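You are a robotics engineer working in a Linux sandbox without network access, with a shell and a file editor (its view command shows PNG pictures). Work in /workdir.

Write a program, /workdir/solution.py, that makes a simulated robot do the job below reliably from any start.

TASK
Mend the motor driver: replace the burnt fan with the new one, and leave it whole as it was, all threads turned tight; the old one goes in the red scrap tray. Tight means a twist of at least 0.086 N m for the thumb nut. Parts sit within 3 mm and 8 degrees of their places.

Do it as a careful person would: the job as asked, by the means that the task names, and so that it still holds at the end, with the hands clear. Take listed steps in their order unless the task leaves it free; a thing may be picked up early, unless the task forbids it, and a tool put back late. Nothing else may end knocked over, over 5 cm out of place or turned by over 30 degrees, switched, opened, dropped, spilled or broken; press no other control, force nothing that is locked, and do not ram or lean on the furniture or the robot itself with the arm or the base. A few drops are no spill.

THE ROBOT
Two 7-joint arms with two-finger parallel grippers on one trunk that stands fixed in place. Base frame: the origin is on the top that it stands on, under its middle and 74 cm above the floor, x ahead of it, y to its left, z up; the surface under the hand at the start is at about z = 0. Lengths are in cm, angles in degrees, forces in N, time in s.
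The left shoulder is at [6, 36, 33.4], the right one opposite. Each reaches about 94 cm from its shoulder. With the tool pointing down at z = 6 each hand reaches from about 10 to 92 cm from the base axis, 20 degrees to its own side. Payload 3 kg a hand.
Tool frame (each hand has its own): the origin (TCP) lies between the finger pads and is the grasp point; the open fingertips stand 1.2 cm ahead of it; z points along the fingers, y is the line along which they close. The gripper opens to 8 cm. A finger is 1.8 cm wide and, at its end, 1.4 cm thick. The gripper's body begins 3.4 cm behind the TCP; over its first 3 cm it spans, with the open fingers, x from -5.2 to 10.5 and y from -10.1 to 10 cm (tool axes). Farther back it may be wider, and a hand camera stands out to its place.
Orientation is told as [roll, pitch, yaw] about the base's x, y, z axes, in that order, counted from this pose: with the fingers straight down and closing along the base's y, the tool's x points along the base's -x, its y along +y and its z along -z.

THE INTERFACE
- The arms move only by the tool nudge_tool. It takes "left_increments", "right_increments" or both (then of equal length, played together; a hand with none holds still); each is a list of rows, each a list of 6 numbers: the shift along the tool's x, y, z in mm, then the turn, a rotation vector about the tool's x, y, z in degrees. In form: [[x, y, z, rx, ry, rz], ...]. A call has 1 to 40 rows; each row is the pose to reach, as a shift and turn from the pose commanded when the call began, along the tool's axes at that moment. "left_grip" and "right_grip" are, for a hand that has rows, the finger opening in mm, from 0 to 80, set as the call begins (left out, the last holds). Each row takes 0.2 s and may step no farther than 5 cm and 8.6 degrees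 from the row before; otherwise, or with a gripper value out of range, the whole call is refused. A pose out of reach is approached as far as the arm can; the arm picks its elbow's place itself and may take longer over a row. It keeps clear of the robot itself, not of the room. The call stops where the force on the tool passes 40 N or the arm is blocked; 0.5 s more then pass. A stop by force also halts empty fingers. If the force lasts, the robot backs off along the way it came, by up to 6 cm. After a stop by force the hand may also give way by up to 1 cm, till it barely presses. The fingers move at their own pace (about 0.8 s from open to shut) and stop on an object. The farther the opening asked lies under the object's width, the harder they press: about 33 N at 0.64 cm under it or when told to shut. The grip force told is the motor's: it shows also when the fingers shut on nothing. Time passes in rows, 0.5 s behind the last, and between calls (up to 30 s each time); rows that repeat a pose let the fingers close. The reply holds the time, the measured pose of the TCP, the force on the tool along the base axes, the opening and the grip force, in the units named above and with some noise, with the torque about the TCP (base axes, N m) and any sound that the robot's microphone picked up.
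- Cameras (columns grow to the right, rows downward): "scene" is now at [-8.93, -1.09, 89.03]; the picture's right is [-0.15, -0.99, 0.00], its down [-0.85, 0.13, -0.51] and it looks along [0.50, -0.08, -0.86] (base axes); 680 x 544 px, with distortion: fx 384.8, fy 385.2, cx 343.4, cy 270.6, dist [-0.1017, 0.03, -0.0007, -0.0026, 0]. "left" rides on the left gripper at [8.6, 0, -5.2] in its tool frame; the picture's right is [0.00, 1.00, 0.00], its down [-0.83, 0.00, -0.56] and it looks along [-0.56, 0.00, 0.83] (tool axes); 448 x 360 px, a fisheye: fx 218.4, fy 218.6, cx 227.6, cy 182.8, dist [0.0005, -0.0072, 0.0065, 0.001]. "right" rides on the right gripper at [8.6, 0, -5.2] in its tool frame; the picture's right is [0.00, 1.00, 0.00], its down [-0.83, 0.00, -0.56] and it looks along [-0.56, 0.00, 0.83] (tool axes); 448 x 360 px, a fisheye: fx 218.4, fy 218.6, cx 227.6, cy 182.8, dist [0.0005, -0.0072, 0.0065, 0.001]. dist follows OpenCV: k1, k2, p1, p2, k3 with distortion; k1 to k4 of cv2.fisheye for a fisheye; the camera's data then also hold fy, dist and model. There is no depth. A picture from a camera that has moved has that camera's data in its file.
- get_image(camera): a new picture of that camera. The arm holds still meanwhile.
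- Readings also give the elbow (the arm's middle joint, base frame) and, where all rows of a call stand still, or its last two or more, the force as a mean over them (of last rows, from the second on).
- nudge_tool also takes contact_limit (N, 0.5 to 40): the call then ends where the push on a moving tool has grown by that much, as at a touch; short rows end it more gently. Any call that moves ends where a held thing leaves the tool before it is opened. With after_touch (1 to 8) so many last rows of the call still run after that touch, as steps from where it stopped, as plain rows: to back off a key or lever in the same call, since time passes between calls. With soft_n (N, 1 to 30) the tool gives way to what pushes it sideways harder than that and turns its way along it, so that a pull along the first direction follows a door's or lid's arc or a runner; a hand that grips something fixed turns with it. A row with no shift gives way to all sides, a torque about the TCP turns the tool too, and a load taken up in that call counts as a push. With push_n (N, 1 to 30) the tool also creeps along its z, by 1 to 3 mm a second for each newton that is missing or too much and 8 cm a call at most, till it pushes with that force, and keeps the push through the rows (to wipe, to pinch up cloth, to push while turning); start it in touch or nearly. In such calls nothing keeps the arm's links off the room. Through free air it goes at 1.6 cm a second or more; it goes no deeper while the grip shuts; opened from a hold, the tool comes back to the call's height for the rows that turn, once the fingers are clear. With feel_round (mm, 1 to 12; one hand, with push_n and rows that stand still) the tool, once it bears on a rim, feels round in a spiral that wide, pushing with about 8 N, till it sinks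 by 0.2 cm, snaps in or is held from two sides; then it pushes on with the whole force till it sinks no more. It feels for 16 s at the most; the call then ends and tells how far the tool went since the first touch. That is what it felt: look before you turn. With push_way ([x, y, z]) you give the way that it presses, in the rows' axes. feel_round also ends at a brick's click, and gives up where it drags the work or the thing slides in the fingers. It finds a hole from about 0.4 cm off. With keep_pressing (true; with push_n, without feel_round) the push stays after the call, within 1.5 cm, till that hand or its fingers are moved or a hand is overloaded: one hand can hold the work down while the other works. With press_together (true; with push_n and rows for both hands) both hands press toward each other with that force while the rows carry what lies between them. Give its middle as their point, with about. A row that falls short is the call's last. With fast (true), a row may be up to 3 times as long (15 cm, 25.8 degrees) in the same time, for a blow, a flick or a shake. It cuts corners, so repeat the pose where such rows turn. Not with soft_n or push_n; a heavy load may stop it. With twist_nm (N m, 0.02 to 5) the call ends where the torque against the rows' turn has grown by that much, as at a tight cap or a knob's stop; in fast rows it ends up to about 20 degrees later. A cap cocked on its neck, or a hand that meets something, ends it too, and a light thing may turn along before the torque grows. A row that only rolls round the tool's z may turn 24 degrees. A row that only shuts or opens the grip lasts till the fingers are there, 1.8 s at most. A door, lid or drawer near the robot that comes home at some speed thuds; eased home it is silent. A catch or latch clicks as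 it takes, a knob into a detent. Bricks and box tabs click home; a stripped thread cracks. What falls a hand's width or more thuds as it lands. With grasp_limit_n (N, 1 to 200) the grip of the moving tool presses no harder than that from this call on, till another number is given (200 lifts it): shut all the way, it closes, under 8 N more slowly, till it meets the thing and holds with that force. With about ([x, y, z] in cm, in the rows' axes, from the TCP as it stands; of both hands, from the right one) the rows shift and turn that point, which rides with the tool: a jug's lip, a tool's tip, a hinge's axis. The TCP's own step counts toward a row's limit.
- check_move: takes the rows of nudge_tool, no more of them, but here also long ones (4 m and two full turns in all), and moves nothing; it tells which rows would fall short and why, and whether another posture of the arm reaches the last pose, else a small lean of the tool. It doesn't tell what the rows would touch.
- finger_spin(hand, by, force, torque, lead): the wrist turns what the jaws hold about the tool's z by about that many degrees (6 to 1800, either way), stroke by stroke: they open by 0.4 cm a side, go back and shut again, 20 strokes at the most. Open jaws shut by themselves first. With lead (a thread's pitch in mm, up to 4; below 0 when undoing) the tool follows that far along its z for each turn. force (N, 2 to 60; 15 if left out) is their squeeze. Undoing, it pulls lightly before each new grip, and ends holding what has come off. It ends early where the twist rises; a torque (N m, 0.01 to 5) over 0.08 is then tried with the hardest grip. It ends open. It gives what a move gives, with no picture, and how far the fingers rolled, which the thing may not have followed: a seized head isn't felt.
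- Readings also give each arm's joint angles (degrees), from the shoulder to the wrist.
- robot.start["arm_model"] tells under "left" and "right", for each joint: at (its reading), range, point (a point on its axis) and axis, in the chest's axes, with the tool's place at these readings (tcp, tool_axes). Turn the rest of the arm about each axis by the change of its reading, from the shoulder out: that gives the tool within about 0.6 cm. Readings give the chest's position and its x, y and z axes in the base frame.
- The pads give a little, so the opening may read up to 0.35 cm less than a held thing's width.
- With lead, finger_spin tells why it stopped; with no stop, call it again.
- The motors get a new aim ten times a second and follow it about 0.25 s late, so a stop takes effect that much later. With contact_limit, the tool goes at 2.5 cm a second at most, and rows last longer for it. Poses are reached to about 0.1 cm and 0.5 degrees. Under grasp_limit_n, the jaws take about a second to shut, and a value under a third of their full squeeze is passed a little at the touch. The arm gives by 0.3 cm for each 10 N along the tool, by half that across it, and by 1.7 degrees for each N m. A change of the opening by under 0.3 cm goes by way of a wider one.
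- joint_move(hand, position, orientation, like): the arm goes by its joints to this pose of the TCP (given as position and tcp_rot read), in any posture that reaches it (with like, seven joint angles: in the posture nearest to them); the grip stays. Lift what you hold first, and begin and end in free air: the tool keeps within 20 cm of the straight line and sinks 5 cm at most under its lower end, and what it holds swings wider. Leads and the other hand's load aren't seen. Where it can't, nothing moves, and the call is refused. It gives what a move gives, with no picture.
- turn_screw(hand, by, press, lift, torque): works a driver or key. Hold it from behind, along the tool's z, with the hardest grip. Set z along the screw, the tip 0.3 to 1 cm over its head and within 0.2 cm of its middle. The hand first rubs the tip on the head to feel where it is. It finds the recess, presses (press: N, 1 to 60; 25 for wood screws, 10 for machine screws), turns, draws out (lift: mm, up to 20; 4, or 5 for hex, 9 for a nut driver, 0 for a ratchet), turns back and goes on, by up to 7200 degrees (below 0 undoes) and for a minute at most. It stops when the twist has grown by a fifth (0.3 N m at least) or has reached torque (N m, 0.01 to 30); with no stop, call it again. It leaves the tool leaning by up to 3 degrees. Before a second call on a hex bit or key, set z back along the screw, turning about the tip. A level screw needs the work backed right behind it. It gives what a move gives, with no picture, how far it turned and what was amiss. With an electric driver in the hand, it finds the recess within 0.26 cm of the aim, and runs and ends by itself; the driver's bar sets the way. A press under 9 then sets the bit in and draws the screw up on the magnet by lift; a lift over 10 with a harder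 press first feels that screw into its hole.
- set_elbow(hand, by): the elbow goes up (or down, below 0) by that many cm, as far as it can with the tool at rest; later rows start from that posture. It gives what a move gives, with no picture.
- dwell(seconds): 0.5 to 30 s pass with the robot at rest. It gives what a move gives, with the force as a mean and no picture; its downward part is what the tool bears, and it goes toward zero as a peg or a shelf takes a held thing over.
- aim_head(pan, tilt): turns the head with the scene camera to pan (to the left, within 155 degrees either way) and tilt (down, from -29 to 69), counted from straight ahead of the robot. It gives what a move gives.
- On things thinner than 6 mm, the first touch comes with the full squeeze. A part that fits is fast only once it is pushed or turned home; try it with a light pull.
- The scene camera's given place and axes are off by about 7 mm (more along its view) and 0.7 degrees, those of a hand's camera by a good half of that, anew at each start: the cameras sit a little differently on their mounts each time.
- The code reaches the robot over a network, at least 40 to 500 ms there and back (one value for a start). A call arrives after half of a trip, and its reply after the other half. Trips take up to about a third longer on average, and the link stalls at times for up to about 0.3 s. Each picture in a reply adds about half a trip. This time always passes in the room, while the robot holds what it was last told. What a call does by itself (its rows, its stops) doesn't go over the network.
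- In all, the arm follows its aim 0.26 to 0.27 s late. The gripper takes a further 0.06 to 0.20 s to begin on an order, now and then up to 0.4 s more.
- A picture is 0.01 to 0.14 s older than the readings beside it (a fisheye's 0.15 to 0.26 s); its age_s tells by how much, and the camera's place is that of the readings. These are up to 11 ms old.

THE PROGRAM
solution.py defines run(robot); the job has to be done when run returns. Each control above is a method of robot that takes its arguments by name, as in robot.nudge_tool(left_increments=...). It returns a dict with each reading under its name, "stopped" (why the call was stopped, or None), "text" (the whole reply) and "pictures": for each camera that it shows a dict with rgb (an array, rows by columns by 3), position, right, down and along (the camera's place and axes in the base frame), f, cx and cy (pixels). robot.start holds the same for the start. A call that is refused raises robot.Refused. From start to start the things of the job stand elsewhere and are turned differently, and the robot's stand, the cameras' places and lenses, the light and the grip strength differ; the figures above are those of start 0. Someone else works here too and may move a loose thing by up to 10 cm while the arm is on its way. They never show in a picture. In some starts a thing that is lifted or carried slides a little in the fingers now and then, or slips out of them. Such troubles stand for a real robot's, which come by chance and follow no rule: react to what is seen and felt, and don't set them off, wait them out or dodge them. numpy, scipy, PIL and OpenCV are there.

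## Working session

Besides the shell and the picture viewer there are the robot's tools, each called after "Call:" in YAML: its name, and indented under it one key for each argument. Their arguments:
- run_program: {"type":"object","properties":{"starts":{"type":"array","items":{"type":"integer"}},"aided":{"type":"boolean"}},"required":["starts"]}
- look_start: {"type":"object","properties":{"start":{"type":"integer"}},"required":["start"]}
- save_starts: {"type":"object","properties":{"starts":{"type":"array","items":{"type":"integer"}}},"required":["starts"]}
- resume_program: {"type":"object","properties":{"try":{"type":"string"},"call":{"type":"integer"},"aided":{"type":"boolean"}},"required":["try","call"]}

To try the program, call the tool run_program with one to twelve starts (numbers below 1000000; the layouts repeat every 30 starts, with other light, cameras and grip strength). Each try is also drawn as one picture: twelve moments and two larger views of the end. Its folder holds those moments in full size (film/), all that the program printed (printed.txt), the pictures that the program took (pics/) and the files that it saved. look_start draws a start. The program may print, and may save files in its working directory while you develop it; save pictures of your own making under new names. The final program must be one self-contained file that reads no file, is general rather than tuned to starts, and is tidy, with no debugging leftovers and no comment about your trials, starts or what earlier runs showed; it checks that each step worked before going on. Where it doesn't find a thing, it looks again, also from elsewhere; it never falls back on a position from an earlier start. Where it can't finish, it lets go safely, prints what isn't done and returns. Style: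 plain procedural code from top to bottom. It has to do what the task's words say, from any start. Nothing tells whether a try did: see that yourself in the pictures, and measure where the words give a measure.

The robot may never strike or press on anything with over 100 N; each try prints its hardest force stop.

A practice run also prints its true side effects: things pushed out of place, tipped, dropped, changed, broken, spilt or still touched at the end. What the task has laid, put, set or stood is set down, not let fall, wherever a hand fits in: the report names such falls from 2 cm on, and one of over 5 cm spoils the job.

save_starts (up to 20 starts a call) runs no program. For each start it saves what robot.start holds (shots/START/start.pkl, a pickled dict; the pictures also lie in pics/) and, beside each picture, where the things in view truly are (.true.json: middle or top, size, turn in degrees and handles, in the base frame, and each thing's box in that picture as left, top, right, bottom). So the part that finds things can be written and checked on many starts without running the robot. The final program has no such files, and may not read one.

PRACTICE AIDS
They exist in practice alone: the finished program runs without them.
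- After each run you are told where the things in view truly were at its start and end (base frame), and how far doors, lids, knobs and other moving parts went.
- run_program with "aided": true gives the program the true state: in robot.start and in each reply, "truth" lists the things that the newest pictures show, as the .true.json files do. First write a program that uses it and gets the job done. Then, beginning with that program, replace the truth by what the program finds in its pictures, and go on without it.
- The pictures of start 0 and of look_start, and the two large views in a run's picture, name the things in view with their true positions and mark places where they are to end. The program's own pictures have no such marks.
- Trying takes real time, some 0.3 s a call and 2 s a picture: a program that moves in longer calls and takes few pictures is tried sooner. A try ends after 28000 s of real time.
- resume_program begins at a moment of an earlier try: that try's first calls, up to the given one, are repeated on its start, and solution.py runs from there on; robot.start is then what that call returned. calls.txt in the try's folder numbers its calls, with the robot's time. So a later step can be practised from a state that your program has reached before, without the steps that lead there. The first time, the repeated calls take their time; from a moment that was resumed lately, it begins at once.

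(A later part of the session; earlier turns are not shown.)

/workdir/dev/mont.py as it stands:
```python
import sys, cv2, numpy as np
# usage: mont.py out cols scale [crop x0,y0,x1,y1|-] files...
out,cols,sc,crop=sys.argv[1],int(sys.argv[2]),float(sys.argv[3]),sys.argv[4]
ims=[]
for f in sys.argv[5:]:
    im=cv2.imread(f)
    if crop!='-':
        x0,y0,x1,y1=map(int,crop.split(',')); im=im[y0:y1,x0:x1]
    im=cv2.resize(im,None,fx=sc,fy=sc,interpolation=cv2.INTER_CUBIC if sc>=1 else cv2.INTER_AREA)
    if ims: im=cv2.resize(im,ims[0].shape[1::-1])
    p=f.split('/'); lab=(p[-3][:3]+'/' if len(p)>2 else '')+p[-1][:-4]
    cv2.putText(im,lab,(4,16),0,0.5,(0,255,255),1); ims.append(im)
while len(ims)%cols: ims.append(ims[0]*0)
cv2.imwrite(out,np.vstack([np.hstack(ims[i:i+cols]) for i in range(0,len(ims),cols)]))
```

Call:
run_program:
  starts: [2,7,10,24]
  aided: true

```text
start 2: the program ran to its end; ended at 91 s after 71 calls; force stops 0; side effects: none; picture: runs/014_start2/film.png
truly, at the start (base frame, cm): new fan middle [33.5, 7.7, 1.0], turned -178.0 degrees; dust filter middle [32.1, -8.7, 7.4], turned -90.0 degrees; fan guard middle [32.1, -8.7, 8.3], turned -90.0 degrees; thumb nut middle [30.1, -6.7, 9.5], turned -90.0 degrees; thumb nut middle [34.1, -10.7, 9.5], turned -90.0 degrees; burnt fan middle [31.7, -8.7, 6.0], turned -90.0 degrees; red scrap tray top [32.5, -30.7, 0.4], turned -97.0 degrees; motor driver leaflet middle [56.5, -17.9, 13.3], turned -83.0 degrees; scrap tray middle [32.5, -30.7, 1.5], turned -97.0 degrees; new fan rotor middle [33.5, 7.3, 1.0], turned to -0.0 degrees (shut 0.0, open 360.0); spares tray middle [32.1, 20.3, 0.7], turned -114.0 degrees; motor driver middle [31.0, -6.2, 4.8], turned -90.0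 degrees
truly, at the end (base frame, cm): new fan middle [33.5, 7.7, 1.0], turned -178.0 degrees; dust filter middle [32.1, -8.7, 7.4], turned -90.0 degrees; fan guard middle [32.1, -8.7, 8.3], turned -90.0 degrees; thumb nut middle [30.1, -6.7, 9.5], turned -90.0 degrees; thumb nut middle [34.1, -10.7, 9.5], turned -90.0 degrees; burnt fan middle [31.7, -8.7, 6.0], turned -90.0 degrees; red scrap tray top [32.5, -30.7, 0.4], turned -97.0 degrees; scrap tray middle [32.5, -30.7, 1.5], turned -97.0 degrees; motor driver leaflet middle [56.5, -17.9, 13.3], turned -83.0 degrees; spares tray middle [32.1, 20.3, 0.7], turned -114.0 degrees
truly, parts that move: new fan rotor turns from 0 (shut) to 360 (open) degrees: -0 at the start, -0 to -0 on the way, -0 at the end
  dwell t 54.6 [36.78, -8.57, 12.74] [0.0, 0.0, 0.1] F [1.3, 0.6, 0.3] T [-0.01, 0.03, -0.01] gap 7.98 0.1 
   tcp from cam [36.77  -8.535 12.71 ] 0.253
move->[32.1 -8.7 12.3] t 55.9 [32.28, -8.69, 12.37] [0.0, 0.0, 0.0] F [-0.1, 0.5, -0.1] T [-0.02, -0.03, 0.02] gap 7.98 0.1 
   dwell t 57.0 [32.29, -8.69, 12.36] [0.0, 0.0, 0.0] F [-0.1, -0.5, 0.2] T [0.02, -0.02, 0.02] gap 7.98 0.2 
   tcp from cam [32.26 -8.67 12.34] 0.256
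move->[ 35.35 -11.95  12.8 ] t 59.0 [35.52, -11.97, 12.91] [0.1, 0.1, -45.1] F [0.1, 0.5, -0.3] T [0.02, 0.02, 0.0] gap 7.98 0.1 
   dwell t 60.1 [35.51, -11.96, 12.91] [0.1, 0.1, -45.0] F [0.1, -0.9, -0.3] T [-0.02, 0.0, -0.03] gap 7.98 0.0 
   tcp from cam [ 35.501 -11.918  12.875] 0.255
move->[32.1 -8.7 12.3] t 64.3 [32.13, -8.66, 12.18] [0.1, -0.3, 89.8] F [0.4, 0.7, -0.4] T [0.05, 0.02, -0.01] gap 7.98 0.1 
   dwell t 65.4 [32.13, -8.66, 12.18] [0.1, -0.3, 89.7] F [0.0, 0.2, 0.2] T [0.01, 0.0, 0.0] gap 7.98 0.0 
   tcp from cam [32.146 -8.653 12.155] 0.247
move->[32.1 -4.1 12.8] t 66.6 [32.14, -4.13, 12.68] [0.1, -0.2, 89.7] F [0.0, -0.3, 0.0] T [0.04, -0.01, 0.01] gap 7.98 0.0 
   dwell t 67.7 [32.15, -4.14, 12.69] [0.1, -0.3, 89.7] F [0.0, -0.1, -0.2] T [0.0, 0.02, 0.01] gap 7.98 0.0 
   tcp from cam [32.156 -4.163 12.675] 0.249
move->[27.5 -8.7 12.8] t 71.0 [27.51, -8.72, 12.9] [-0.2, -0.1, 179.9] F [-0.3, 0.4, -0.7] T [-0.02, 0.0, 0.04] gap 7.98 0.1 
   dwell t 72.0 [27.51, -8.71, 12.89] [-0.1, -0.1, 179.8] F [0.2, -0.1, 0.3] T [0.0, 0.03, 0.02] gap 7.98 0.1 
   tcp from cam [27.581 -8.681 12.855] 0.244
move->[32.1 -8.7 12.3] t 73.3 [32.26, -8.84, 12.35] [-0.1, -0.2, 179.8] F [0.4, 0.9, 0.6] T [-0.01, 0.02, 0.02] gap 7.98 0.1 
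   dwell t 74.3 [32.24, -8.84, 12.36] [-0.1, -0.1, 179.8] F [0.0, 1.0, 0.5] T [-0.03, 0.01, -0.01] gap 7.98 0.0 
   tcp from cam [32.301 -8.791 12.305] 0.256
move->[30.1 -8.7 18. ] t 75.6 [30.13, -8.71, 18.27] [-0.2, -0.1, 179.8] F [0.2, 0.1, 0.4] T [0.01, 0.02, -0.03] gap 7.98 0.0 
   dwell t 76.6 [30.13, -8.7, 18.27] [-0.1, -0.1, 179.8] F [-0.4, 0.2, 0.4] T [0.01, -0.01, 0.02] gap 7.98 0.1 
   tcp from cam [30.201 -8.671 18.205] 0.258
move->[32.1 -8.7 25. ] t 79.9 [32.08, -8.62, 24.7] [0.0, -0.1, 90.2] F [0.5, 0.5, -0.7] T [-0.01, 0.0, 0.02] gap 7.98 0.1 
move->[32.1 -8.7 34. ] t 83.1 [32.11, -8.73, 34.14] [-0.2, -0.4, -0.1] F [-0.5, 1.0, 0.5] T [0.03, -0.02, 0.01] gap 7.98 0.0 
move->[ 42. -43.  36.] t 85.7 [41.86, -42.8, 36.02] [-0.2, -0.3, 0.0] F [0.3, 0.4, 0.6] T [-0.02, 0.04, 0.03] gap 7.98 0.1

start 7: the program ran to its end; ended at 104 s after 71 calls; force stops 0; side effects: none; picture: runs/014_start7/film.png
truly, at the start (base frame, cm): new fan middle [20.4, 22.1, 1.0], turned 89.0 degrees; dust filter middle [27.1, 6.3, 7.4], turned -90.0 degrees; fan guard middle [27.1, 6.3, 8.3], turned -90.0 degrees; thumb nut middle [25.1, 8.3, 9.5], turned -90.0 degrees; thumb nut middle [29.1, 4.3, 9.5], turned -90.0 degrees; burnt fan middle [26.7, 6.3, 6.0], turned -90.0 degrees; red scrap tray top [28.6, -22.1, 0.4], turned -67.0 degrees; motor driver leaflet middle [49.5, 15.5, 13.3], turned -92.0 degrees; scrap tray middle [28.6, -22.1, 1.5], turned -67.0 degrees; spares tray middle [20.8, 34.1, 0.7], turned -90.0 degrees; new fan rotor middle [20.0, 22.1, 1.0], turned to -0.0 degrees (shut 0.0, open 360.0); motor driver middle [26.0, 8.8, 4.8], turned -90.0 degrees
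truly, at the end (base frame, cm): new fan middle [20.4, 22.1, 1.0], turned 89.0 degrees; dust filter middle [27.1, 6.3, 7.4], turned -90.0 degrees; fan guard middle [27.1, 6.3, 8.3], turned -90.0 degrees; thumb nut middle [25.1, 8.3, 9.5], turned -90.0 degrees; thumb nut middle [29.1, 4.3, 9.5], turned -90.0 degrees; burnt fan middle [26.7, 6.3, 6.0], turned -90.0 degrees; red scrap tray top [28.6, -22.1, 0.4], turned -67.0 degrees; motor driver middle [26.0, 8.8, 4.8], turned -90.0 degrees; motor driver leaflet middle [49.5, 15.5, 13.3], turned -92.0 degrees; scrap tray middle [28.6, -22.1, 1.5], turned -67.0 degrees; new fan rotor middle [20.0, 22.1, 1.0], turned to -0.0 degrees (shut 0.0, open 360.0); spares tray middle [20.8, 34.1, 0.7], turned -90.0 degrees
truly, parts that move: new fan rotor turns from 0 (shut) to 360 (open) degrees: -0 at the start, -0 to -0 on the way, -0 at the end
] [0.0, -0.1, 0.0] F [0.7, 0.0, 0.1] T [0.04, 0.0, 0.05] gap 8.0 0.1 
   dwell t 65.4 [27.25, 6.24, 12.38] [0.0, 0.0, 0.0] F [0.3, -0.1, -0.3] T [0.0, 0.02, 0.03] gap 8.0 0.0 
   tcp from cam [27.24  6.25 12.33] 0.206
move->[30.35  3.05 12.8 ] t 67.9 [30.62, 2.95, 12.92] [0.2, 0.2, -45.0] F [0.7, 0.5, -0.3] T [-0.01, -0.01, -0.01] gap 8.0 0.2 
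   dwell t 69.2 [30.61, 2.96, 12.93] [0.2, 0.2, -44.9] F [0.1, 0.3, -0.3] T [0.01, 0.03, 0.01] gap 8.0 0.0 
   tcp from cam [30.632  3.025 12.89 ] 0.214
move->[27.1  6.3 12.3] t 73.8 [26.99, 6.39, 12.3] [-0.2, 0.1, 90.1] F [-0.3, 0.0, -0.2] T [0.01, -0.03, -0.02] gap 8.0 0.0 
   dwell t 75.1 [26.99, 6.38, 12.3] [-0.2, 0.1, 90.0] F [0.2, -0.3, 0.5] T [-0.02, 0.02, 0.04] gap 8.0 0.1 
   tcp from cam [27.018  6.341 12.245] 0.215
move->[27.1 10.9 12.8] t 76.8 [26.99, 10.99, 12.86] [0.0, 0.2, 89.9] F [-0.2, 0.0, 0.2] T [0.01, -0.04, 0.0] gap 8.0 0.1 
   dwell t 78.0 [26.98, 10.98, 12.85] [0.0, 0.2, 89.9] F [0.6, 1.0, -1.0] T [-0.02, -0.04, -0.02] gap 8.0 0.1 
   tcp from cam [27.055 10.962 12.81 ] 0.217
move->[22.5  6.3 12.8] t 81.8 [22.37, 6.34, 12.73] [0.0, 0.0, 179.8] F [-0.1, 0.4, 0.3] T [0.0, -0.01, -0.02] gap 8.0 0.1 
   dwell t 83.0 [22.38, 6.34, 12.73] [0.0, 0.0, 179.7] F [0.8, 0.6, -1.1] T [0.01, -0.01, 0.01] gap 8.0 0.1 
   tcp from cam [22.48   6.335 12.68 ] 0.202
move->[27.1  6.3 12.3] t 84.8 [27.0, 6.21, 12.2] [0.0, 0.0, 179.7] F [0.0, 0.6, -0.4] T [0.01, 0.0, 0.01] gap 8.0 0.1 
   dwell t 86.0 [26.99, 6.2, 12.2] [0.0, 0.0, 179.7] F [-0.1, 0.8, -0.4] T [-0.01, 0.03, 0.02] gap 8.0 0.0 
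   tcp from cam [27.08   6.235 12.18 ] 0.207
move->[25.1  6.3 18. ] t 87.8 [24.94, 6.31, 17.91] [0.0, 0.1, 179.7] F [0.4, -0.5, -0.1] T [-0.01, 0.01, 0.01] gap 8.0 0.0 
   dwell t 89.0 [24.93, 6.31, 17.91] [0.0, 0.0, 179.7] F [0.5, -0.7, 0.2] T [0.03, -0.02, -0.05] gap 8.0 0.0 
   tcp from cam [25.     6.325 17.88 ] 0.196
move->[27.1  6.3 25. ] t 92.7 [26.93, 6.41, 24.98] [-0.1, 0.2, 90.0] F [-0.3, 0.1, 0.1] T [0.01, 0.01, -0.01] gap 8.0 0.1 
move->[27.1  6.3 34. ] t 96.1 [27.03, 6.49, 34.03] [0.0, 0.0, -0.2] F [0.1, 0.6, 0.3] T [0.0, -0.02, 0.0] gap 8.0 0.1 
move->[ 42. -43.  36.] t 98.6 [29.44, -0.31, 34.17] [-0.2, 0.0, 0.2] F [0.3, -0.1, -0.5] T [-0.01, 0.02, -0.01] gap 8.0 0.1 the right upper arm leant on something, up to 151 N / hardest press of base, trunk or arm so far: 145 N / stops so far: 1 / stopped in row 4 (right hand): the arm was blocked (upper arm on something outside); the commanded pose is now the measured one

start 10: the program ran to its end; ended at 98 s after 71 calls; force stops 0; side effects: none; picture: runs/014_start10/film.png
truly, at the start (base frame, cm): new fan middle [25.2, 25.5, 1.4], turned -79.0 degrees; dust filter middle [27.1, -3.7, 7.4], turned -90.0 degrees; fan guard middle [27.1, -3.7, 8.3], turned -90.0 degrees; thumb nut middle [25.1, -1.7, 9.5], turned -90.0 degrees; thumb nut middle [29.1, -5.7, 9.5], turned -90.0 degrees; burnt fan middle [26.7, -3.7, 6.0], turned -90.0 degrees; red scrap tray top [25.1, -22.0, 0.4], turned -81.0 degrees; motor driver leaflet middle [49.5, -2.1, 13.3], turned -89.0 degrees; scrap tray middle [25.1, -22.0, 1.5], turned -81.0 degrees
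truly, at the end (base frame, cm): new fan middle [25.2, 25.5, 1.4], turned -79.0 degrees; dust filter middle [27.1, -3.7, 7.4], turned -90.0 degrees; fan guard middle [27.1, -3.7, 8.3], turned -90.0 degrees; thumb nut middle [25.1, -1.7, 9.5], turned -90.0 degrees; thumb nut middle [29.1, -5.7, 9.5], turned -90.0 degrees; burnt fan middle [26.7, -3.7, 6.0], turned -90.0 degrees; red scrap tray top [25.1, -22.0, 0.4], turned -81.0 degrees; new fan rotor middle [25.6, 25.6, 1.4], turned to -0.0 degrees (shut 0.0, open 360.0); spares tray middle [25.2, 25.6, 0.7], turned -87.0 degrees; scrap tray middle [25.1, -22.0, 1.5], turned -81.0 degrees
truly, parts that move: new fan rotor turns from 0 (shut) to 360 (open) degrees: -0 at the start, -0 to -0 on the way, -0 at the end
p 7.99 0.0 
   dwell t 58.8 [31.87, -3.5, 12.7] [0.0, 0.0, 0.1] F [-0.2, 0.0, -1.2] T [-0.02, 0.02, 0.01] gap 7.99 0.0 
   tcp from cam [31.88  -3.505 12.67 ] 0.171
move->[27.1 -3.7 12.3] t 60.2 [27.26, -3.66, 12.4] [0.0, 0.0, 0.0] F [-0.5, -0.5, -0.4] T [0.02, -0.02, 0.0] gap 7.99 0.1 
   dwell t 61.4 [27.28, -3.66, 12.39] [0.0, 0.0, 0.0] F [-0.3, -0.9, 0.4] T [0.0, -0.02, -0.01] gap 7.99 0.0 
   tcp from cam [27.28 -3.68 12.36] 0.18
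move->[30.35 -6.95 12.8 ] t 63.7 [30.57, -7.0, 12.9] [0.1, 0.1, -45.2] F [0.4, -0.2, -0.5] T [0.0, 0.02, 0.0] gap 7.99 0.0 
   dwell t 64.8 [30.57, -6.99, 12.9] [0.1, 0.1, -45.1] F [0.8, 0.0, -0.9] T [-0.02, -0.03, 0.0] gap 7.99 0.1 
   tcp from cam [30.571 -6.959 12.885] 0.158
move->[27.1 -3.7 12.3] t 69.4 [27.25, -3.66, 12.34] [-0.1, 0.0, 89.9] F [0.0, 0.6, -0.3] T [-0.02, -0.01, -0.02] gap 7.99 0.1 
   dwell t 70.5 [27.25, -3.66, 12.34] [-0.1, 0.0, 89.8] F [-0.6, 0.6, -0.4] T [-0.01, 0.0, 0.02] gap 7.99 0.0 
   tcp from cam [27.289 -3.68  12.32 ] 0.161
move->[27.1  0.9 12.8] t 72.0 [27.19, 0.82, 12.92] [-0.1, 0.1, 89.8] F [0.9, 0.0, -0.9] T [-0.04, 0.0, -0.01] gap 7.99 0.0 
   dwell t 73.2 [27.2, 0.81, 12.92] [-0.1, 0.0, 89.8] F [-0.6, 0.1, 0.0] T [0.03, -0.01, 0.0] gap 7.99 0.0 
   tcp from cam [27.209  0.79  12.89 ] 0.183
move->[22.5 -3.7 12.8] t 76.7 [22.55, -3.66, 12.78] [-0.1, 0.1, -179.9] F [0.1, -0.3, 0.7] T [0.02, -0.03, 0.0] gap 7.99 0.2 
   dwell t 77.9 [22.55, -3.66, 12.78] [0.0, 0.1, 180.0] F [-0.2, -0.5, -0.9] T [0.01, -0.01, 0.02] gap 7.99 0.1 
   tcp from cam [22.609 -3.67  12.775] 0.166
move->[27.1 -3.7 12.3] t 79.4 [27.16, -3.73, 12.37] [0.0, 0.0, 180.0] F [0.2, 0.1, 0.2] T [-0.01, 0.02, 0.01] gap 7.99 0.1 
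   dwell t 80.5 [27.13, -3.73, 12.38] [0.0, 0.1, 180.0] F [0.0, -0.7, -0.8] T [0.01, 0.0, -0.02] gap 7.99 0.0 
   tcp from cam [27.189 -3.71  12.335] 0.182
move->[25.1 -3.7 18. ] t 82.0 [24.98, -3.58, 17.98] [-0.1, 0.1, 180.0] F [-0.4, 0.5, 0.0] T [0.02, 0.01, -0.01] gap 7.99 0.0 
   dwell t 83.2 [24.99, -3.58, 17.98] [0.0, 0.1, 180.0] F [-0.1, -0.2, -1.1] T [0.02, -0.02, 0.01] gap 7.99 0.0 
   tcp from cam [25.069 -3.59  17.945] 0.154
move->[27.1 -3.7 25. ] t 86.7 [27.15, -3.67, 25.01] [-0.1, -0.1, 89.8] F [-0.7, -0.2, 0.4] T [-0.03, -0.01, 0.0] gap 7.99 0.1 
move->[27.1 -3.7 34. ] t 90.0 [27.09, -3.71, 34.03] [-0.1, 0.0, -0.1] F [0.1, 0.1, 0.4] T [0.0, 0.03, 0.0] gap 7.99 0.0 
move->[ 42. -43.  36.] t 93.0 [41.91, -42.96, 36.08] [-0.1, 0.1, 0.0] F [-0.8, -0.5, 0.1] T [0.01, -0.01, 0.01] gap 7.99 0.1

start 24: the program ran to its end; ended at 90 s after 71 calls; force stops 0; side effects: pressed on wall left with the arm or base; picture: runs/014_start24/film.png
truly, at the start (base frame, cm): new fan middle [13.4, 17.4, 1.0], turned -89.0 degrees; dust filter middle [27.1, 6.3, 7.4], turned -90.0 degrees; fan guard middle [27.1, 6.3, 8.3], turned -90.0 degrees; thumb nut middle [25.1, 8.3, 9.5], turned -90.0 degrees; thumb nut middle [29.1, 4.3, 9.5], turned -90.0 degrees; burnt fan middle [26.7, 6.3, 6.0], turned -90.0 degrees; red scrap tray top [30.1, -21.8, 0.4], turned -87.0 degrees; motor driver leaflet middle [53.8, 11.1, 13.3], turned -82.0 degrees; scrap tray middle [30.1, -21.8, 1.5], turned -87.0 degrees; spares tray middle [24.4, 31.0, 0.7], turned -85.0 degrees
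truly, at the end (base frame, cm): new fan middle [13.4, 17.4, 1.0], turned -89.0 degrees; dust filter middle [27.1, 6.3, 7.4], turned -90.0 degrees; fan guard middle [27.1, 6.3, 8.3], turned -90.0 degrees; thumb nut middle [25.1, 8.3, 9.5], turned -90.0 degrees; thumb nut middle [29.1, 4.3, 9.5], turned -90.0 degrees; burnt fan middle [26.7, 6.3, 6.0], turned -90.0 degrees; red scrap tray top [30.1, -21.8, 0.4], turned -87.0 degrees; motor driver middle [26.0, 8.8, 4.8], turned -90.0 degrees; motor driver leaflet middle [53.8, 11.1, 13.3], turned -82.0 degrees; scrap tray middle [30.1, -21.8, 1.5], turned -87.0 degrees; spares tray middle [24.4, 31.0, 0.7], turned -85.0 degrees; new fan rotor middle [13.8, 17.4, 1.0], turned to -0.0 degrees (shut 0.0, open 360.0)
truly, parts that move: new fan rotor turns from 0 (shut) to 360 (open) degrees: -0 at the start, -0 to -0 on the way, -0 at the end
, 0.2, -0.5] T [-0.02, -0.02, 0.02] gap 8.01 0.0 
   dwell t 56.4 [27.21, 6.32, 12.2] [0.0, 0.0, 0.0] F [0.0, 0.1, -0.3] T [0.01, -0.01, 0.01] gap 8.01 0.1 
   tcp from cam [27.15  6.3  12.15] 0.25
move->[30.35  3.05 12.8 ] t 58.5 [30.54, 3.36, 12.59] [0.1, 0.1, -45.0] F [0.3, -0.2, -1.4] T [0.0, 0.01, 0.0] gap 8.01 0.1 
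   dwell t 59.5 [30.54, 3.37, 12.58] [0.1, 0.1, -44.9] F [-0.1, -0.1, -0.1] T [-0.02, 0.0, 0.01] gap 8.01 0.0 
   tcp from cam [30.512  3.352 12.565] 0.247
move->[27.1  6.3 12.3] t 63.8 [27.19, 5.98, 12.42] [-0.1, 0.2, 89.9] F [-0.1, 0.2, -0.1] T [0.0, -0.03, 0.0] gap 8.01 0.0 
   dwell t 64.8 [27.19, 5.98, 12.42] [-0.1, 0.2, 89.8] F [1.2, 0.7, 0.5] T [-0.01, 0.0, -0.02] gap 8.01 0.0 
   tcp from cam [27.149  5.922 12.42 ] 0.233
move->[27.1 10.9 12.8] t 66.1 [27.25, 11.13, 12.65] [-0.1, -0.2, 90.3] F [-0.1, 0.8, 0.7] T [0.04, 0.0, -0.03] gap 8.01 0.1 
   dwell t 67.2 [27.26, 11.1, 12.65] [-0.1, -0.2, 90.3] F [0.0, -0.5, -0.3] T [0.02, 0.0, 0.01] gap 8.01 0.1 
   tcp from cam [27.224 11.028 12.6  ] 0.253
move->[22.5  6.3 12.8] t 70.4 [22.27, 6.25, 13.12] [0.0, 0.0, 179.6] F [-0.3, 0.3, -0.3] T [0.03, -0.02, -0.04] gap 8.01 0.1 
   dwell t 71.5 [22.27, 6.25, 13.12] [0.0, 0.0, 179.5] F [0.5, 0.0, -0.7] T [-0.03, -0.02, 0.01] gap 8.01 0.1 
   tcp from cam [22.27   6.225 13.05 ] 0.229
move->[27.1  6.3 12.3] t 72.8 [27.18, 6.23, 12.19] [0.1, -0.2, -179.8] F [0.1, -0.2, 0.3] T [0.01, 0.03, -0.01] gap 8.01 0.0 
   dwell t 73.8 [27.17, 6.23, 12.19] [0.1, -0.1, -179.9] F [0.1, 0.0, 0.2] T [0.02, 0.0, 0.02] gap 8.01 0.0 
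   tcp from cam [27.181  6.206 12.135] 0.226
move->[25.1  6.3 18. ] t 75.1 [25.14, 6.36, 17.9] [0.1, -0.1, -179.9] F [-0.5, 0.5, 0.4] T [0.01, 0.02, -0.02] gap 8.01 0.1 
   dwell t 76.1 [25.13, 6.36, 17.91] [0.1, -0.1, -179.9] F [-0.1, -0.3, -0.4] T [-0.03, 0.0, 0.0] gap 8.01 0.0 
   tcp from cam [25.151  6.326 17.865] 0.256
move->[27.1  6.3 25. ] t 79.4 [27.18, 6.38, 24.75] [0.1, 0.0, 90.2] F [-0.1, -0.4, -0.7] T [0.0, 0.03, 0.02] gap 8.01 0.0 
move->[27.1  6.3 34. ] t 82.6 [27.12, 6.15, 34.07] [-0.1, 0.0, -0.1] F [0.7, -0.1, 0.2] T [-0.02, 0.0, 0.0] gap 8.01 0.0 
move->[ 42. -43.  36.] t 85.3 [29.74, -3.34, 33.62] [-1.8, -0.6, 0.6] F [-0.7, 0.1, 1.0] T [-0.02, 0.01, 0.0] gap 8.01 0.1 the right upper arm leant on something, up to 432 N / hardest press of base, trunk or arm so far: 520 N / stops so far: 1 / stopped in row 4 (right hand): the arm was blocked (upper arm on something outside); the commanded pose is now the measured one
```

```bash
cd /workdir; ls runs; ls -la --time-style=full-iso runs/01[4-7]*/printed.txt; head -32 runs/014_start2/printed.txt | cut -c1-200
```

```text
003_start0
004_start0
005_start0
006_start0
007_start0
008_start0
009_start0
010_start0
011_start0
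012_start0
013_start0
014_start10
014_start2
014_start24
014_start7
-rw-r--r-- 1 agent agent 6262 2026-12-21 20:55:02.186278340 +0000 runs/014_start10/printed.txt
-rw-r--r-- 1 agent agent 6245 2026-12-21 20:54:51.430277969 +0000 runs/014_start2/printed.txt
-rw-r--r-- 1 agent agent 6456 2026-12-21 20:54:51.314277965 +0000 runs/014_start24/printed.txt
-rw-r--r-- 1 agent agent 6445 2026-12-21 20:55:07.090278509 +0000 runs/014_start7/printed.txt
move->[42. 44. 36.] t 5.0 [42.11, 44.0, 35.98] [0.0, 0.0, 0.1] F [0.5, -0.9, 0.3] T [0.0, 0.0, -0.01] gap 8.0 0.2 
move->[ 42. -42.  36.] t 6.3 [42.04, -42.07, 35.84] [0.0, 0.0, 0.1] F [0.6, 0.4, 0.6] T [-0.01, 0.02, -0.02] gap 7.98 0.1 
move->[32.1 -8.7 32. ] t 10.0 [31.86, -8.55, 32.23] [0.1, 0.0, 0.0] F [-0.2, 0.3, -0.2] T [0.04, -0.01, 0.0] gap 8.0 0.0 
move->[36.7 -8.7 18. ] t 11.6 [36.99, -8.73, 17.53] [0.0, 0.0, 0.0] F [-0.3, -0.5, 0.3] T [0.01, 0.04, -0.01] gap 8.0 0.1 
   dwell t 12.6 [37.0, -8.72, 17.54] [0.0, 0.0, 0.0] F [0.1, 0.5, 0.3] T [-0.02, -0.03, 0.0] gap 8.0 0.1 
   tcp from cam [36.95 -8.63 17.54] 0.176
move->[36.7 -8.7 12.8] t 13.9 [36.71, -8.8, 12.99] [0.0, 0.0, 0.0] F [-0.1, 0.3, -0.9] T [0.0, 0.02, 0.0] gap 8.0 0.0 
   dwell t 15.0 [36.72, -8.8, 13.02] [0.0, 0.0, 0.0] F [0.0, 0.1, 0.8] T [0.01, 0.01, 0.02] gap 8.0 0.0 
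   tcp from cam [36.71 -8.75 13.05] 0.167
move->[32.1 -8.7 12.3] t 16.4 [32.07, -8.68, 12.36] [0.0, -0.1, 0.0] F [0.1, 0.2, -0.4] T [0.0, -0.02, 0.0] gap 8.0 0.1 
   dwell t 17.5 [32.08, -8.68, 12.35] [0.0, 0.0, 0.0] F [-0.2, -0.7, -0.4] T [0.0, -0.01, 0.0] gap 8.0 0.0 
   tcp from cam [32.07 -8.61 12.35] 0.179
move->[35.35 -5.45 12.8 ] t 19.5 [35.13, -5.71, 13.02] [-0.1, 0.2, 45.2] F [-0.4, 0.3, 0.2] T [0.01, 0.0, 0.01] gap 8.0 0.1 
   dwell t 20.6 [35.14, -5.71, 13.01] [0.0, 0.2, 45.1] F [-0.4, 0.7, -0.1] T [-0.01, 0.0, -0.03] gap 8.0 0.0 
   tcp from cam [35.148 -5.661 13.02 ] 0.169
move->[32.1 -8.7 12.3] t 24.8 [32.33, -8.63, 12.29] [0.2, 0.2, -90.2] F [-0.3, -0.9, 0.7] T [-0.01, 0.01, 0.01] gap 8.0 0.1 
   dwell t 25.9 [32.33, -8.62, 12.3] [0.3, 0.2, -90.1] F [0.1, -0.2, 0.1] T [0.0, 0.0, -0.03] gap 8.0 0.1 
   tcp from cam [32.362 -8.542 12.28 ] 0.184
move->[ 32.1 -13.3  12.8] t 27.1 [32.32, -13.22, 12.8] [0.2, 0.2, -90.1] F [0.0, -0.9, 0.0] T [0.0, -0.01, -0.01] gap 8.0 0.1 
   dwell t 28.2 [32.32, -13.2, 12.8] [0.3, 0.2, -90.1] F [0.4, -0.7, -0.3] T [0.0, 0.02, 0.02] gap 8.0 0.1 
   tcp from cam [ 32.342 -13.102  12.81 ] 0.196
move->[27.5 -8.7 12.8] t 31.4 [27.71, -8.54, 12.69] [-0.3, 0.1, 179.9] F [0.4, 0.1, -0.6] T [0.02, 0.02, 0.01] gap 8.0 0.0 
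   dwell t 32.5 [27.7, -8.55, 12.69] [-0.3, 0.1, -180.0] F [-0.2, -0.5, -0.4] T [0.02, 0.02, 0.01] gap 8.0 0.0 
   tcp from cam [27.769 -8.473 12.705] 0.168
move->[32.1 -8.7 12.3] t 33.8 [32.17, -8.65, 12.38] [0.1, -0.2, 179.9] F [0.5, 1.1, 0.0] T [-0.01, 0.0, -0.01] gap 8.0 0.0 
   dwell t 34.8 [32.15, -8.65, 12.39] [0.1, -0.2, 179.9] F [-0.5, -1.0, -0.1] T [-0.01, 0.01, 0.03] gap 8.0 0.0 
   tcp from cam [32.202 -8.594 12.38 ] 0.17
move->[30.1 -8.7 18. ] t 36.1 [30.13, -8.49, 17.93] [0.2, -0.1, 180.0] F [-0.1, 0.6, 1.0] T [-0.03, -0.03, 0.01] gap 8.0 0.1 
   dwell t 37.1 [30.14, -8.49, 17.93] [0.1, -0.2, 179.9] F [0.2, -0.4, -0.1] T [-0.03, 0.02, 0.01] gap 8.0 0.1 
   tcp from cam [30.182 -8.394 17.94 ] 0.182
move->[32.1 -8.7 25. ] t 40.4 [31.96, -8.71, 25.11] [-0.1, -0.4, -90.2] F [0.6, 0.5, -0.7] T [-0.01, 0.01, 0.02] gap 8.0 0.0 
move->[32.1 -8.7 34. ] t 43.6 [32.03, -8.71, 34.13] [-0.4, 0.1, -0.1] F [0.3, 0.1, 0.1] T [0.0, 0.02, -0.01] gap 8.0 0.1 
```

View /workdir/runs/014_start24/film.png

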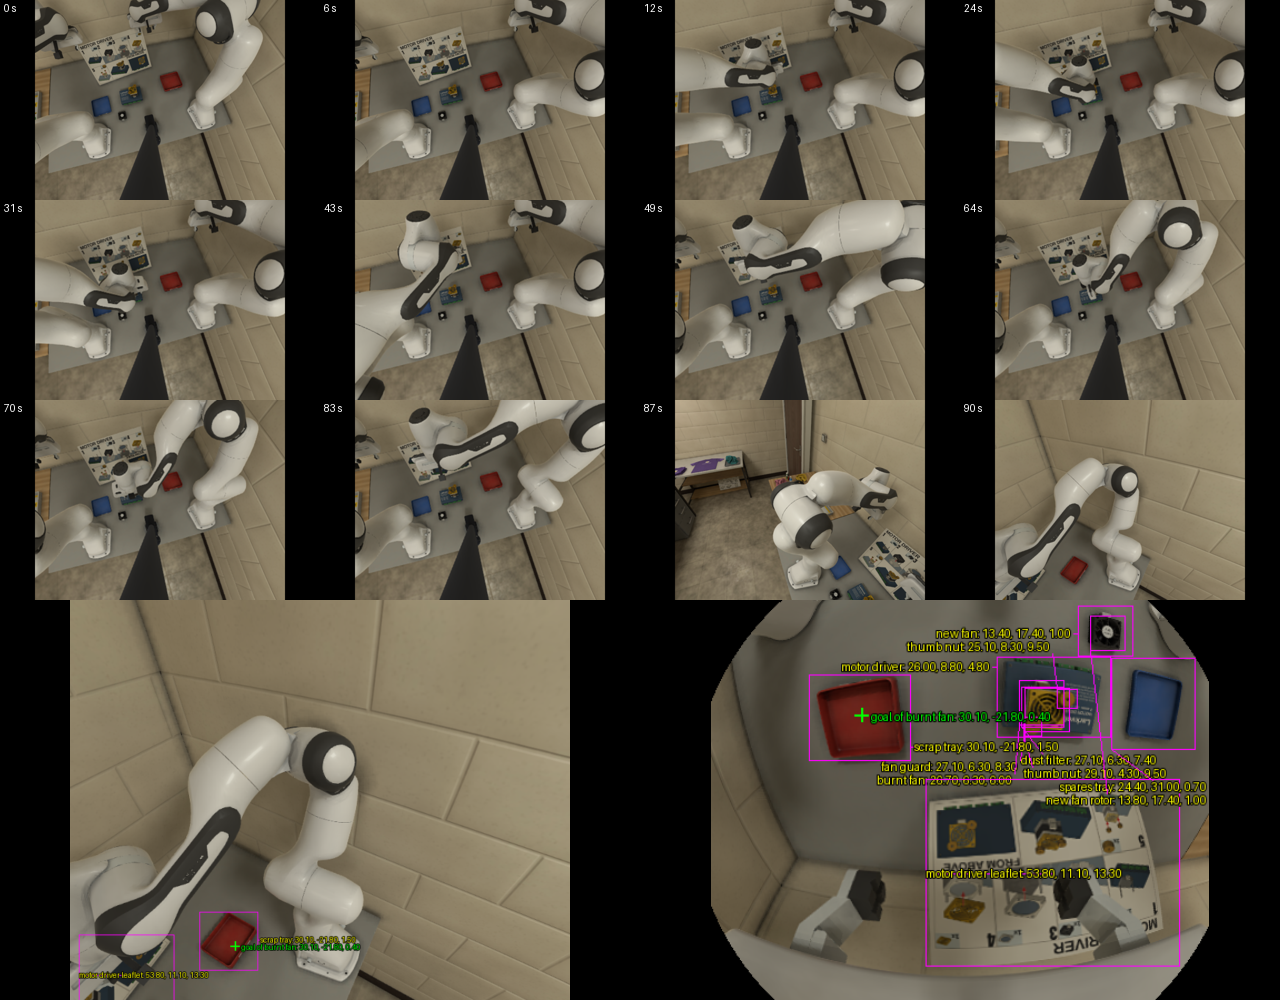

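```bash
cd /workdir; ls runs/014_start24/pics | grep scene; python3 dev/mont.py /tmp/a.png 3 0.8 - $(for s in 2 7 10 24; do ls runs/014_start$s/pics/*scene.png | tail -3; done); python3 - <<'E'
import pickle,numpy as np
for s in range(40):
    st=pickle.load(open(f'shots/{s}/start.pkl','rb'))
    print(s,st['left_elbow'],st['right_elbow'],st['left_joint angles'],st['right_joint angles'],st['chest position'])
E
```

```text
000_scene.json
000_scene.png
006_scene.json
006_scene.png
082_scene.json
082_scene.png
084_scene.json
084_scene.png
0 [16.08, 30.68, 64.21] [5.83, -35.88, 66.07] [23.2, 6.0, 6.5, 117.8, -0.8, 56.2, 30.1] [-3.7, -15.3, 1.5, 131.2, 0.3, 64.1, -2.4] [0.02, 0.0, 33.39]
1 [11.49, 35.23, 65.3] [9.09, -33.74, 65.85] [2.7, -4.5, 2.5, 119.3, 0.2, 65.2, 5.0] [21.5, -8.9, 4.7, 128.1, 0.8, 60.7, 25.7] [-0.01, 0.01, 33.39]
2 [20.46, 29.82, 61.93] [6.55, -36.07, 65.88] [21.7, 14.3, 4.6, 104.3, -1.3, 61.4, 26.8] [-15.4, -14.1, 0.6, 137.3, 0.2, 56.7, -15.0] [0.01, 0.01, 33.4]
3 [11.27, 36.05, 65.53] [19.66, -32.99, 62.98] [0.2, -5.6, -1.3, 127.2, -0.1, 58.4, -0.9] [8.8, 10.6, 5.1, 116.2, -1.2, 53.3, 14.5] [0.01, -0.02, 33.41]
4 [6.72, 33.97, 65.86] [9.07, -33.71, 65.82] [-0.3, -13.1, 15.1, 143.4, 4.5, 49.4, 11.5] [24.3, -8.1, 5.0, 139.5, 1.0, 48.6, 28.7] [0.0, 0.02, 33.4]
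5 [5.17, 35.4, 66.05] [8.08, -33.03, 65.59] [3.0, -15.9, 4.1, 137.1, 1.3, 58.7, 6.3] [-0.8, -10.1, 24.1, 133.1, 4.9, 56.2, 20.2] [0.01, -0.02, 33.39]
6 [7.19, 34.75, 65.92] [11.45, -35.4, 65.6] [13.7, -12.1, 6.5, 128.7, 1.5, 63.3, 19.4] [3.0, -5.2, 2.2, 135.0, 0.3, 50.2, 5.1] [-0.0, 0.01, 33.37]
7 [1.34, 36.29, 65.67] [9.53, -32.33, 65.36] [3.5, -22.8, 1.5, 145.3, 0.7, 57.6, 4.6] [5.8, -6.7, 22.5, 127.0, 3.0, 59.3, 26.6] [0.01, 0.01, 33.4]
8 [-5.75, 35.97, 64.01] [14.23, -31.9, 64.89] [-1.3, -35.7, -0.8, 147.4, -0.5, 68.3, -1.7] [22.0, 1.4, 5.6, 118.3, -0.2, 60.3, 27.7] [0.0, -0.0, 33.41]
9 [16.86, 35.26, 63.85] [16.82, -33.73, 64.4] [2.3, 4.4, 1.2, 123.8, -0.1, 51.8, 3.5] [8.7, 5.2, 5.3, 111.6, -0.5, 63.1, 14.3] [0.01, 0.01, 33.4]
10 [16.05, 32.84, 64.12] [4.96, -35.32, 66.05] [13.3, 4.0, 6.0, 113.8, -0.5, 62.2, 19.5] [3.7, -16.3, 4.6, 135.4, 1.5, 60.9, 7.3] [-0.02, 0.01, 33.41]
11 [14.91, 33.86, 64.77] [6.9, -35.49, 66.06] [10.2, 1.1, 5.6, 114.8, -0.1, 64.1, 15.8] [0.8, -12.5, 3.8, 144.2, 1.1, 48.2, 3.8] [0.01, 0.0, 33.42]
12 [-0.09, 36.44, 65.41] [13.84, -32.06, 64.73] [5.5, -25.5, 1.5, 143.6, 0.7, 61.9, 6.5] [21.6, 1.3, 5.4, 120.2, -0.1, 58.6, 27.1] [-0.0, 0.0, 33.39]
13 [6.88, 36.29, 66.06] [20.09, -30.87, 62.57] [-10.7, -13.1, 0.4, 139.8, 0.1, 53.3, -10.4] [18.1, 12.2, 4.6, 110.5, -1.1, 57.3, 23.2] [0.01, -0.0, 33.39]
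14 [7.78, 36.1, 65.98] [12.44, -32.3, 65.19] [-2.3, -11.4, 0.2, 131.6, 0.0, 59.8, -2.1] [23.5, -1.5, 5.5, 120.2, 0.2, 61.4, 28.9] [0.01, -0.01, 33.4]
15 [14.69, 35.2, 64.66] [5.88, -35.02, 66.23] [1.1, 1.0, 3.6, 113.7, -0.1, 65.4, 4.7] [14.3, -14.5, 8.1, 134.4, 2.3, 60.0, 20.9] [-0.01, -0.01, 33.4]
16 [12.11, 35.38, 65.55] [16.96, -31.6, 63.82] [2.5, -3.6, 1.3, 126.3, 0.1, 57.3, 3.8] [19.4, 7.0, 5.0, 114.8, -0.7, 58.2, 24.7] [0.01, 0.0, 33.4]
17 [11.01, 35.13, 65.55] [19.67, -33.56, 62.65] [3.7, -5.7, 2.2, 129.8, 0.3, 55.8, 5.8] [5.4, 10.4, 6.3, 112.7, -1.4, 56.9, 12.3] [0.0, -0.02, 33.4]
18 [10.45, 34.18, 65.76] [1.67, -36.05, 65.85] [10.6, -5.8, 7.7, 136.0, 1.0, 49.7, 17.6] [0.0, -22.0, 0.0, 152.5, 0.0, 49.5, 0.0] [0.01, 0.01, 33.41]
19 [0.78, 36.17, 65.76] [8.31, -34.1, 65.89] [6.2, -23.3, 3.5, 144.5, 1.6, 58.7, 8.6] [19.9, -9.6, 5.7, 128.8, 1.1, 60.8, 25.0] [0.02, 0.02, 33.4]
20 [17.86, 31.17, 63.33] [1.04, -35.48, 65.63] [19.8, 8.5, 3.6, 118.8, -0.7, 52.7, 23.9] [4.8, -23.2, 6.6, 144.3, 3.1, 58.9, 9.3] [-0.02, -0.01, 33.39]
21 [9.42, 34.12, 65.75] [3.17, -35.04, 65.86] [17.6, -7.8, 6.5, 123.5, 1.0, 64.3, 23.6] [5.6, -19.1, 7.2, 140.0, 2.7, 59.1, 10.9] [-0.01, 0.0, 33.43]
22 [11.9, 34.99, 65.59] [11.44, -33.15, 65.65] [3.8, -4.0, 2.0, 124.8, 0.2, 59.2, 5.7] [21.1, -3.8, 5.7, 117.7, 0.4, 66.0, 26.6] [-0.01, 0.0, 33.4]
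23 [13.9, 33.82, 65.07] [13.87, -35.23, 65.18] [9.8, 0.3, 5.3, 118.4, 0.0, 61.3, 15.1] [4.1, -1.1, 1.6, 116.1, 0.0, 65.0, 5.7] [-0.0, -0.01, 33.38]
24 [-2.77, 36.67, 64.98] [18.47, -30.96, 63.18] [5.6, -29.8, 0.3, 143.7, 0.2, 66.1, 5.8] [19.3, 9.7, 5.4, 116.3, -1.1, 54.1, 25.3] [-0.01, 0.0, 33.41]
25 [22.23, 31.5, 61.32] [-0.87, -35.95, 65.4] [12.6, 16.4, 5.4, 102.7, -1.7, 61.0, 18.6] [3.2, -26.3, 3.9, 153.0, 2.1, 53.3, 5.5] [0.01, -0.01, 33.41]
26 [16.13, 35.2, 64.4] [19.01, -33.29, 63.07] [3.6, 3.6, 1.7, 112.7, -0.1, 63.7, 5.4] [8.1, 9.6, 6.0, 107.9, -1.1, 62.6, 14.5] [-0.02, -0.02, 33.39]
27 [24.52, 26.04, 58.52] [1.67, -35.67, 65.7] [29.1, 25.2, -1.1, 82.8, 0.5, 72.0, 27.9] [1.7, -22.5, 4.4, 138.8, 1.9, 63.7, 4.9] [-0.02, 0.0, 33.39]
28 [13.53, 35.67, 65.23] [17.08, -30.27, 63.51] [3.0, -1.0, -0.1, 115.0, 0.0, 66.0, 2.9] [22.8, 7.7, 5.1, 113.1, -0.8, 59.2, 28.2] [0.0, 0.0, 33.41]
29 [10.63, 36.09, 65.81] [10.85, -32.82, 65.68] [-1.8, -6.7, 0.9, 123.9, 0.1, 62.8, -0.9] [27.6, -4.6, 4.8, 134.5, 0.5, 50.1, 32.1] [0.0, -0.01, 33.4]
30 [11.69, 33.51, 65.64] [10.54, -36.58, 65.65] [15.4, -4.0, 6.1, 130.1, 0.5, 53.9, 21.1] [-6.7, -6.7, 0.4, 130.1, 0.1, 56.6, -6.3] [-0.0, -0.02, 33.42]
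31 [2.28, 35.66, 66.05] [14.86, -34.55, 64.66] [6.0, -20.8, 4.1, 136.6, 1.6, 64.2, 9.2] [6.3, 1.8, 4.9, 117.2, -0.2, 61.0, 11.3] [0.0, -0.0, 33.39]
32 [16.13, 31.42, 64.36] [1.07, -35.6, 65.57] [21.0, 5.2, 3.7, 109.1, -0.4, 65.6, 24.9] [3.4, -23.4, 4.2, 150.7, 2.1, 52.7, 6.1] [0.01, 0.02, 33.39]
33 [11.84, 36.38, 65.21] [17.33, -33.42, 64.03] [-1.2, -4.8, -1.1, 133.8, -0.1, 51.1, -2.3] [9.2, 6.4, 5.4, 108.4, -0.7, 65.2, 14.9] [0.01, -0.0, 33.4]
34 [10.25, 35.42, 65.88] [10.92, -34.4, 65.54] [4.6, -7.4, 2.0, 132.8, 0.3, 54.6, 6.5] [8.0, -5.9, 5.8, 125.3, 0.7, 60.6, 13.4] [-0.0, 0.01, 33.39]
35 [7.91, 36.22, 66.22] [21.63, -31.06, 61.78] [-6.3, -11.4, 1.1, 142.7, 0.3, 48.7, -5.4] [15.3, 15.5, 6.1, 93.7, -1.7, 70.9, 21.7] [-0.01, -0.02, 33.4]
36 [19.09, 30.91, 62.84] [-1.32, -35.64, 65.29] [18.8, 10.7, 4.1, 110.6, -0.9, 58.7, 23.3] [3.3, -27.6, 4.6, 142.4, 2.3, 65.1, 6.4] [0.0, 0.03, 33.41]
37 [6.19, 35.73, 66.22] [19.74, -32.12, 62.46] [-3.1, -13.9, 1.7, 145.7, 0.5, 48.3, -1.8] [12.0, 11.2, 5.8, 107.0, -1.3, 61.8, 18.4] [-0.01, 0.01, 33.39]
38 [-0.26, 36.19, 65.56] [18.87, -30.04, 62.81] [4.0, -25.6, 0.9, 143.6, 0.4, 62.0, 4.6] [21.6, 11.2, 5.3, 109.2, -1.2, 59.7, 27.5] [0.01, -0.01, 33.39]
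39 [11.22, 36.12, 65.76] [16.66, -33.51, 64.42] [-2.6, -5.6, 1.2, 135.3, 0.1, 50.3, -1.5] [10.3, 4.5, 4.7, 113.5, -0.4, 62.0, 15.2] [0.0, -0.0, 33.41]
```

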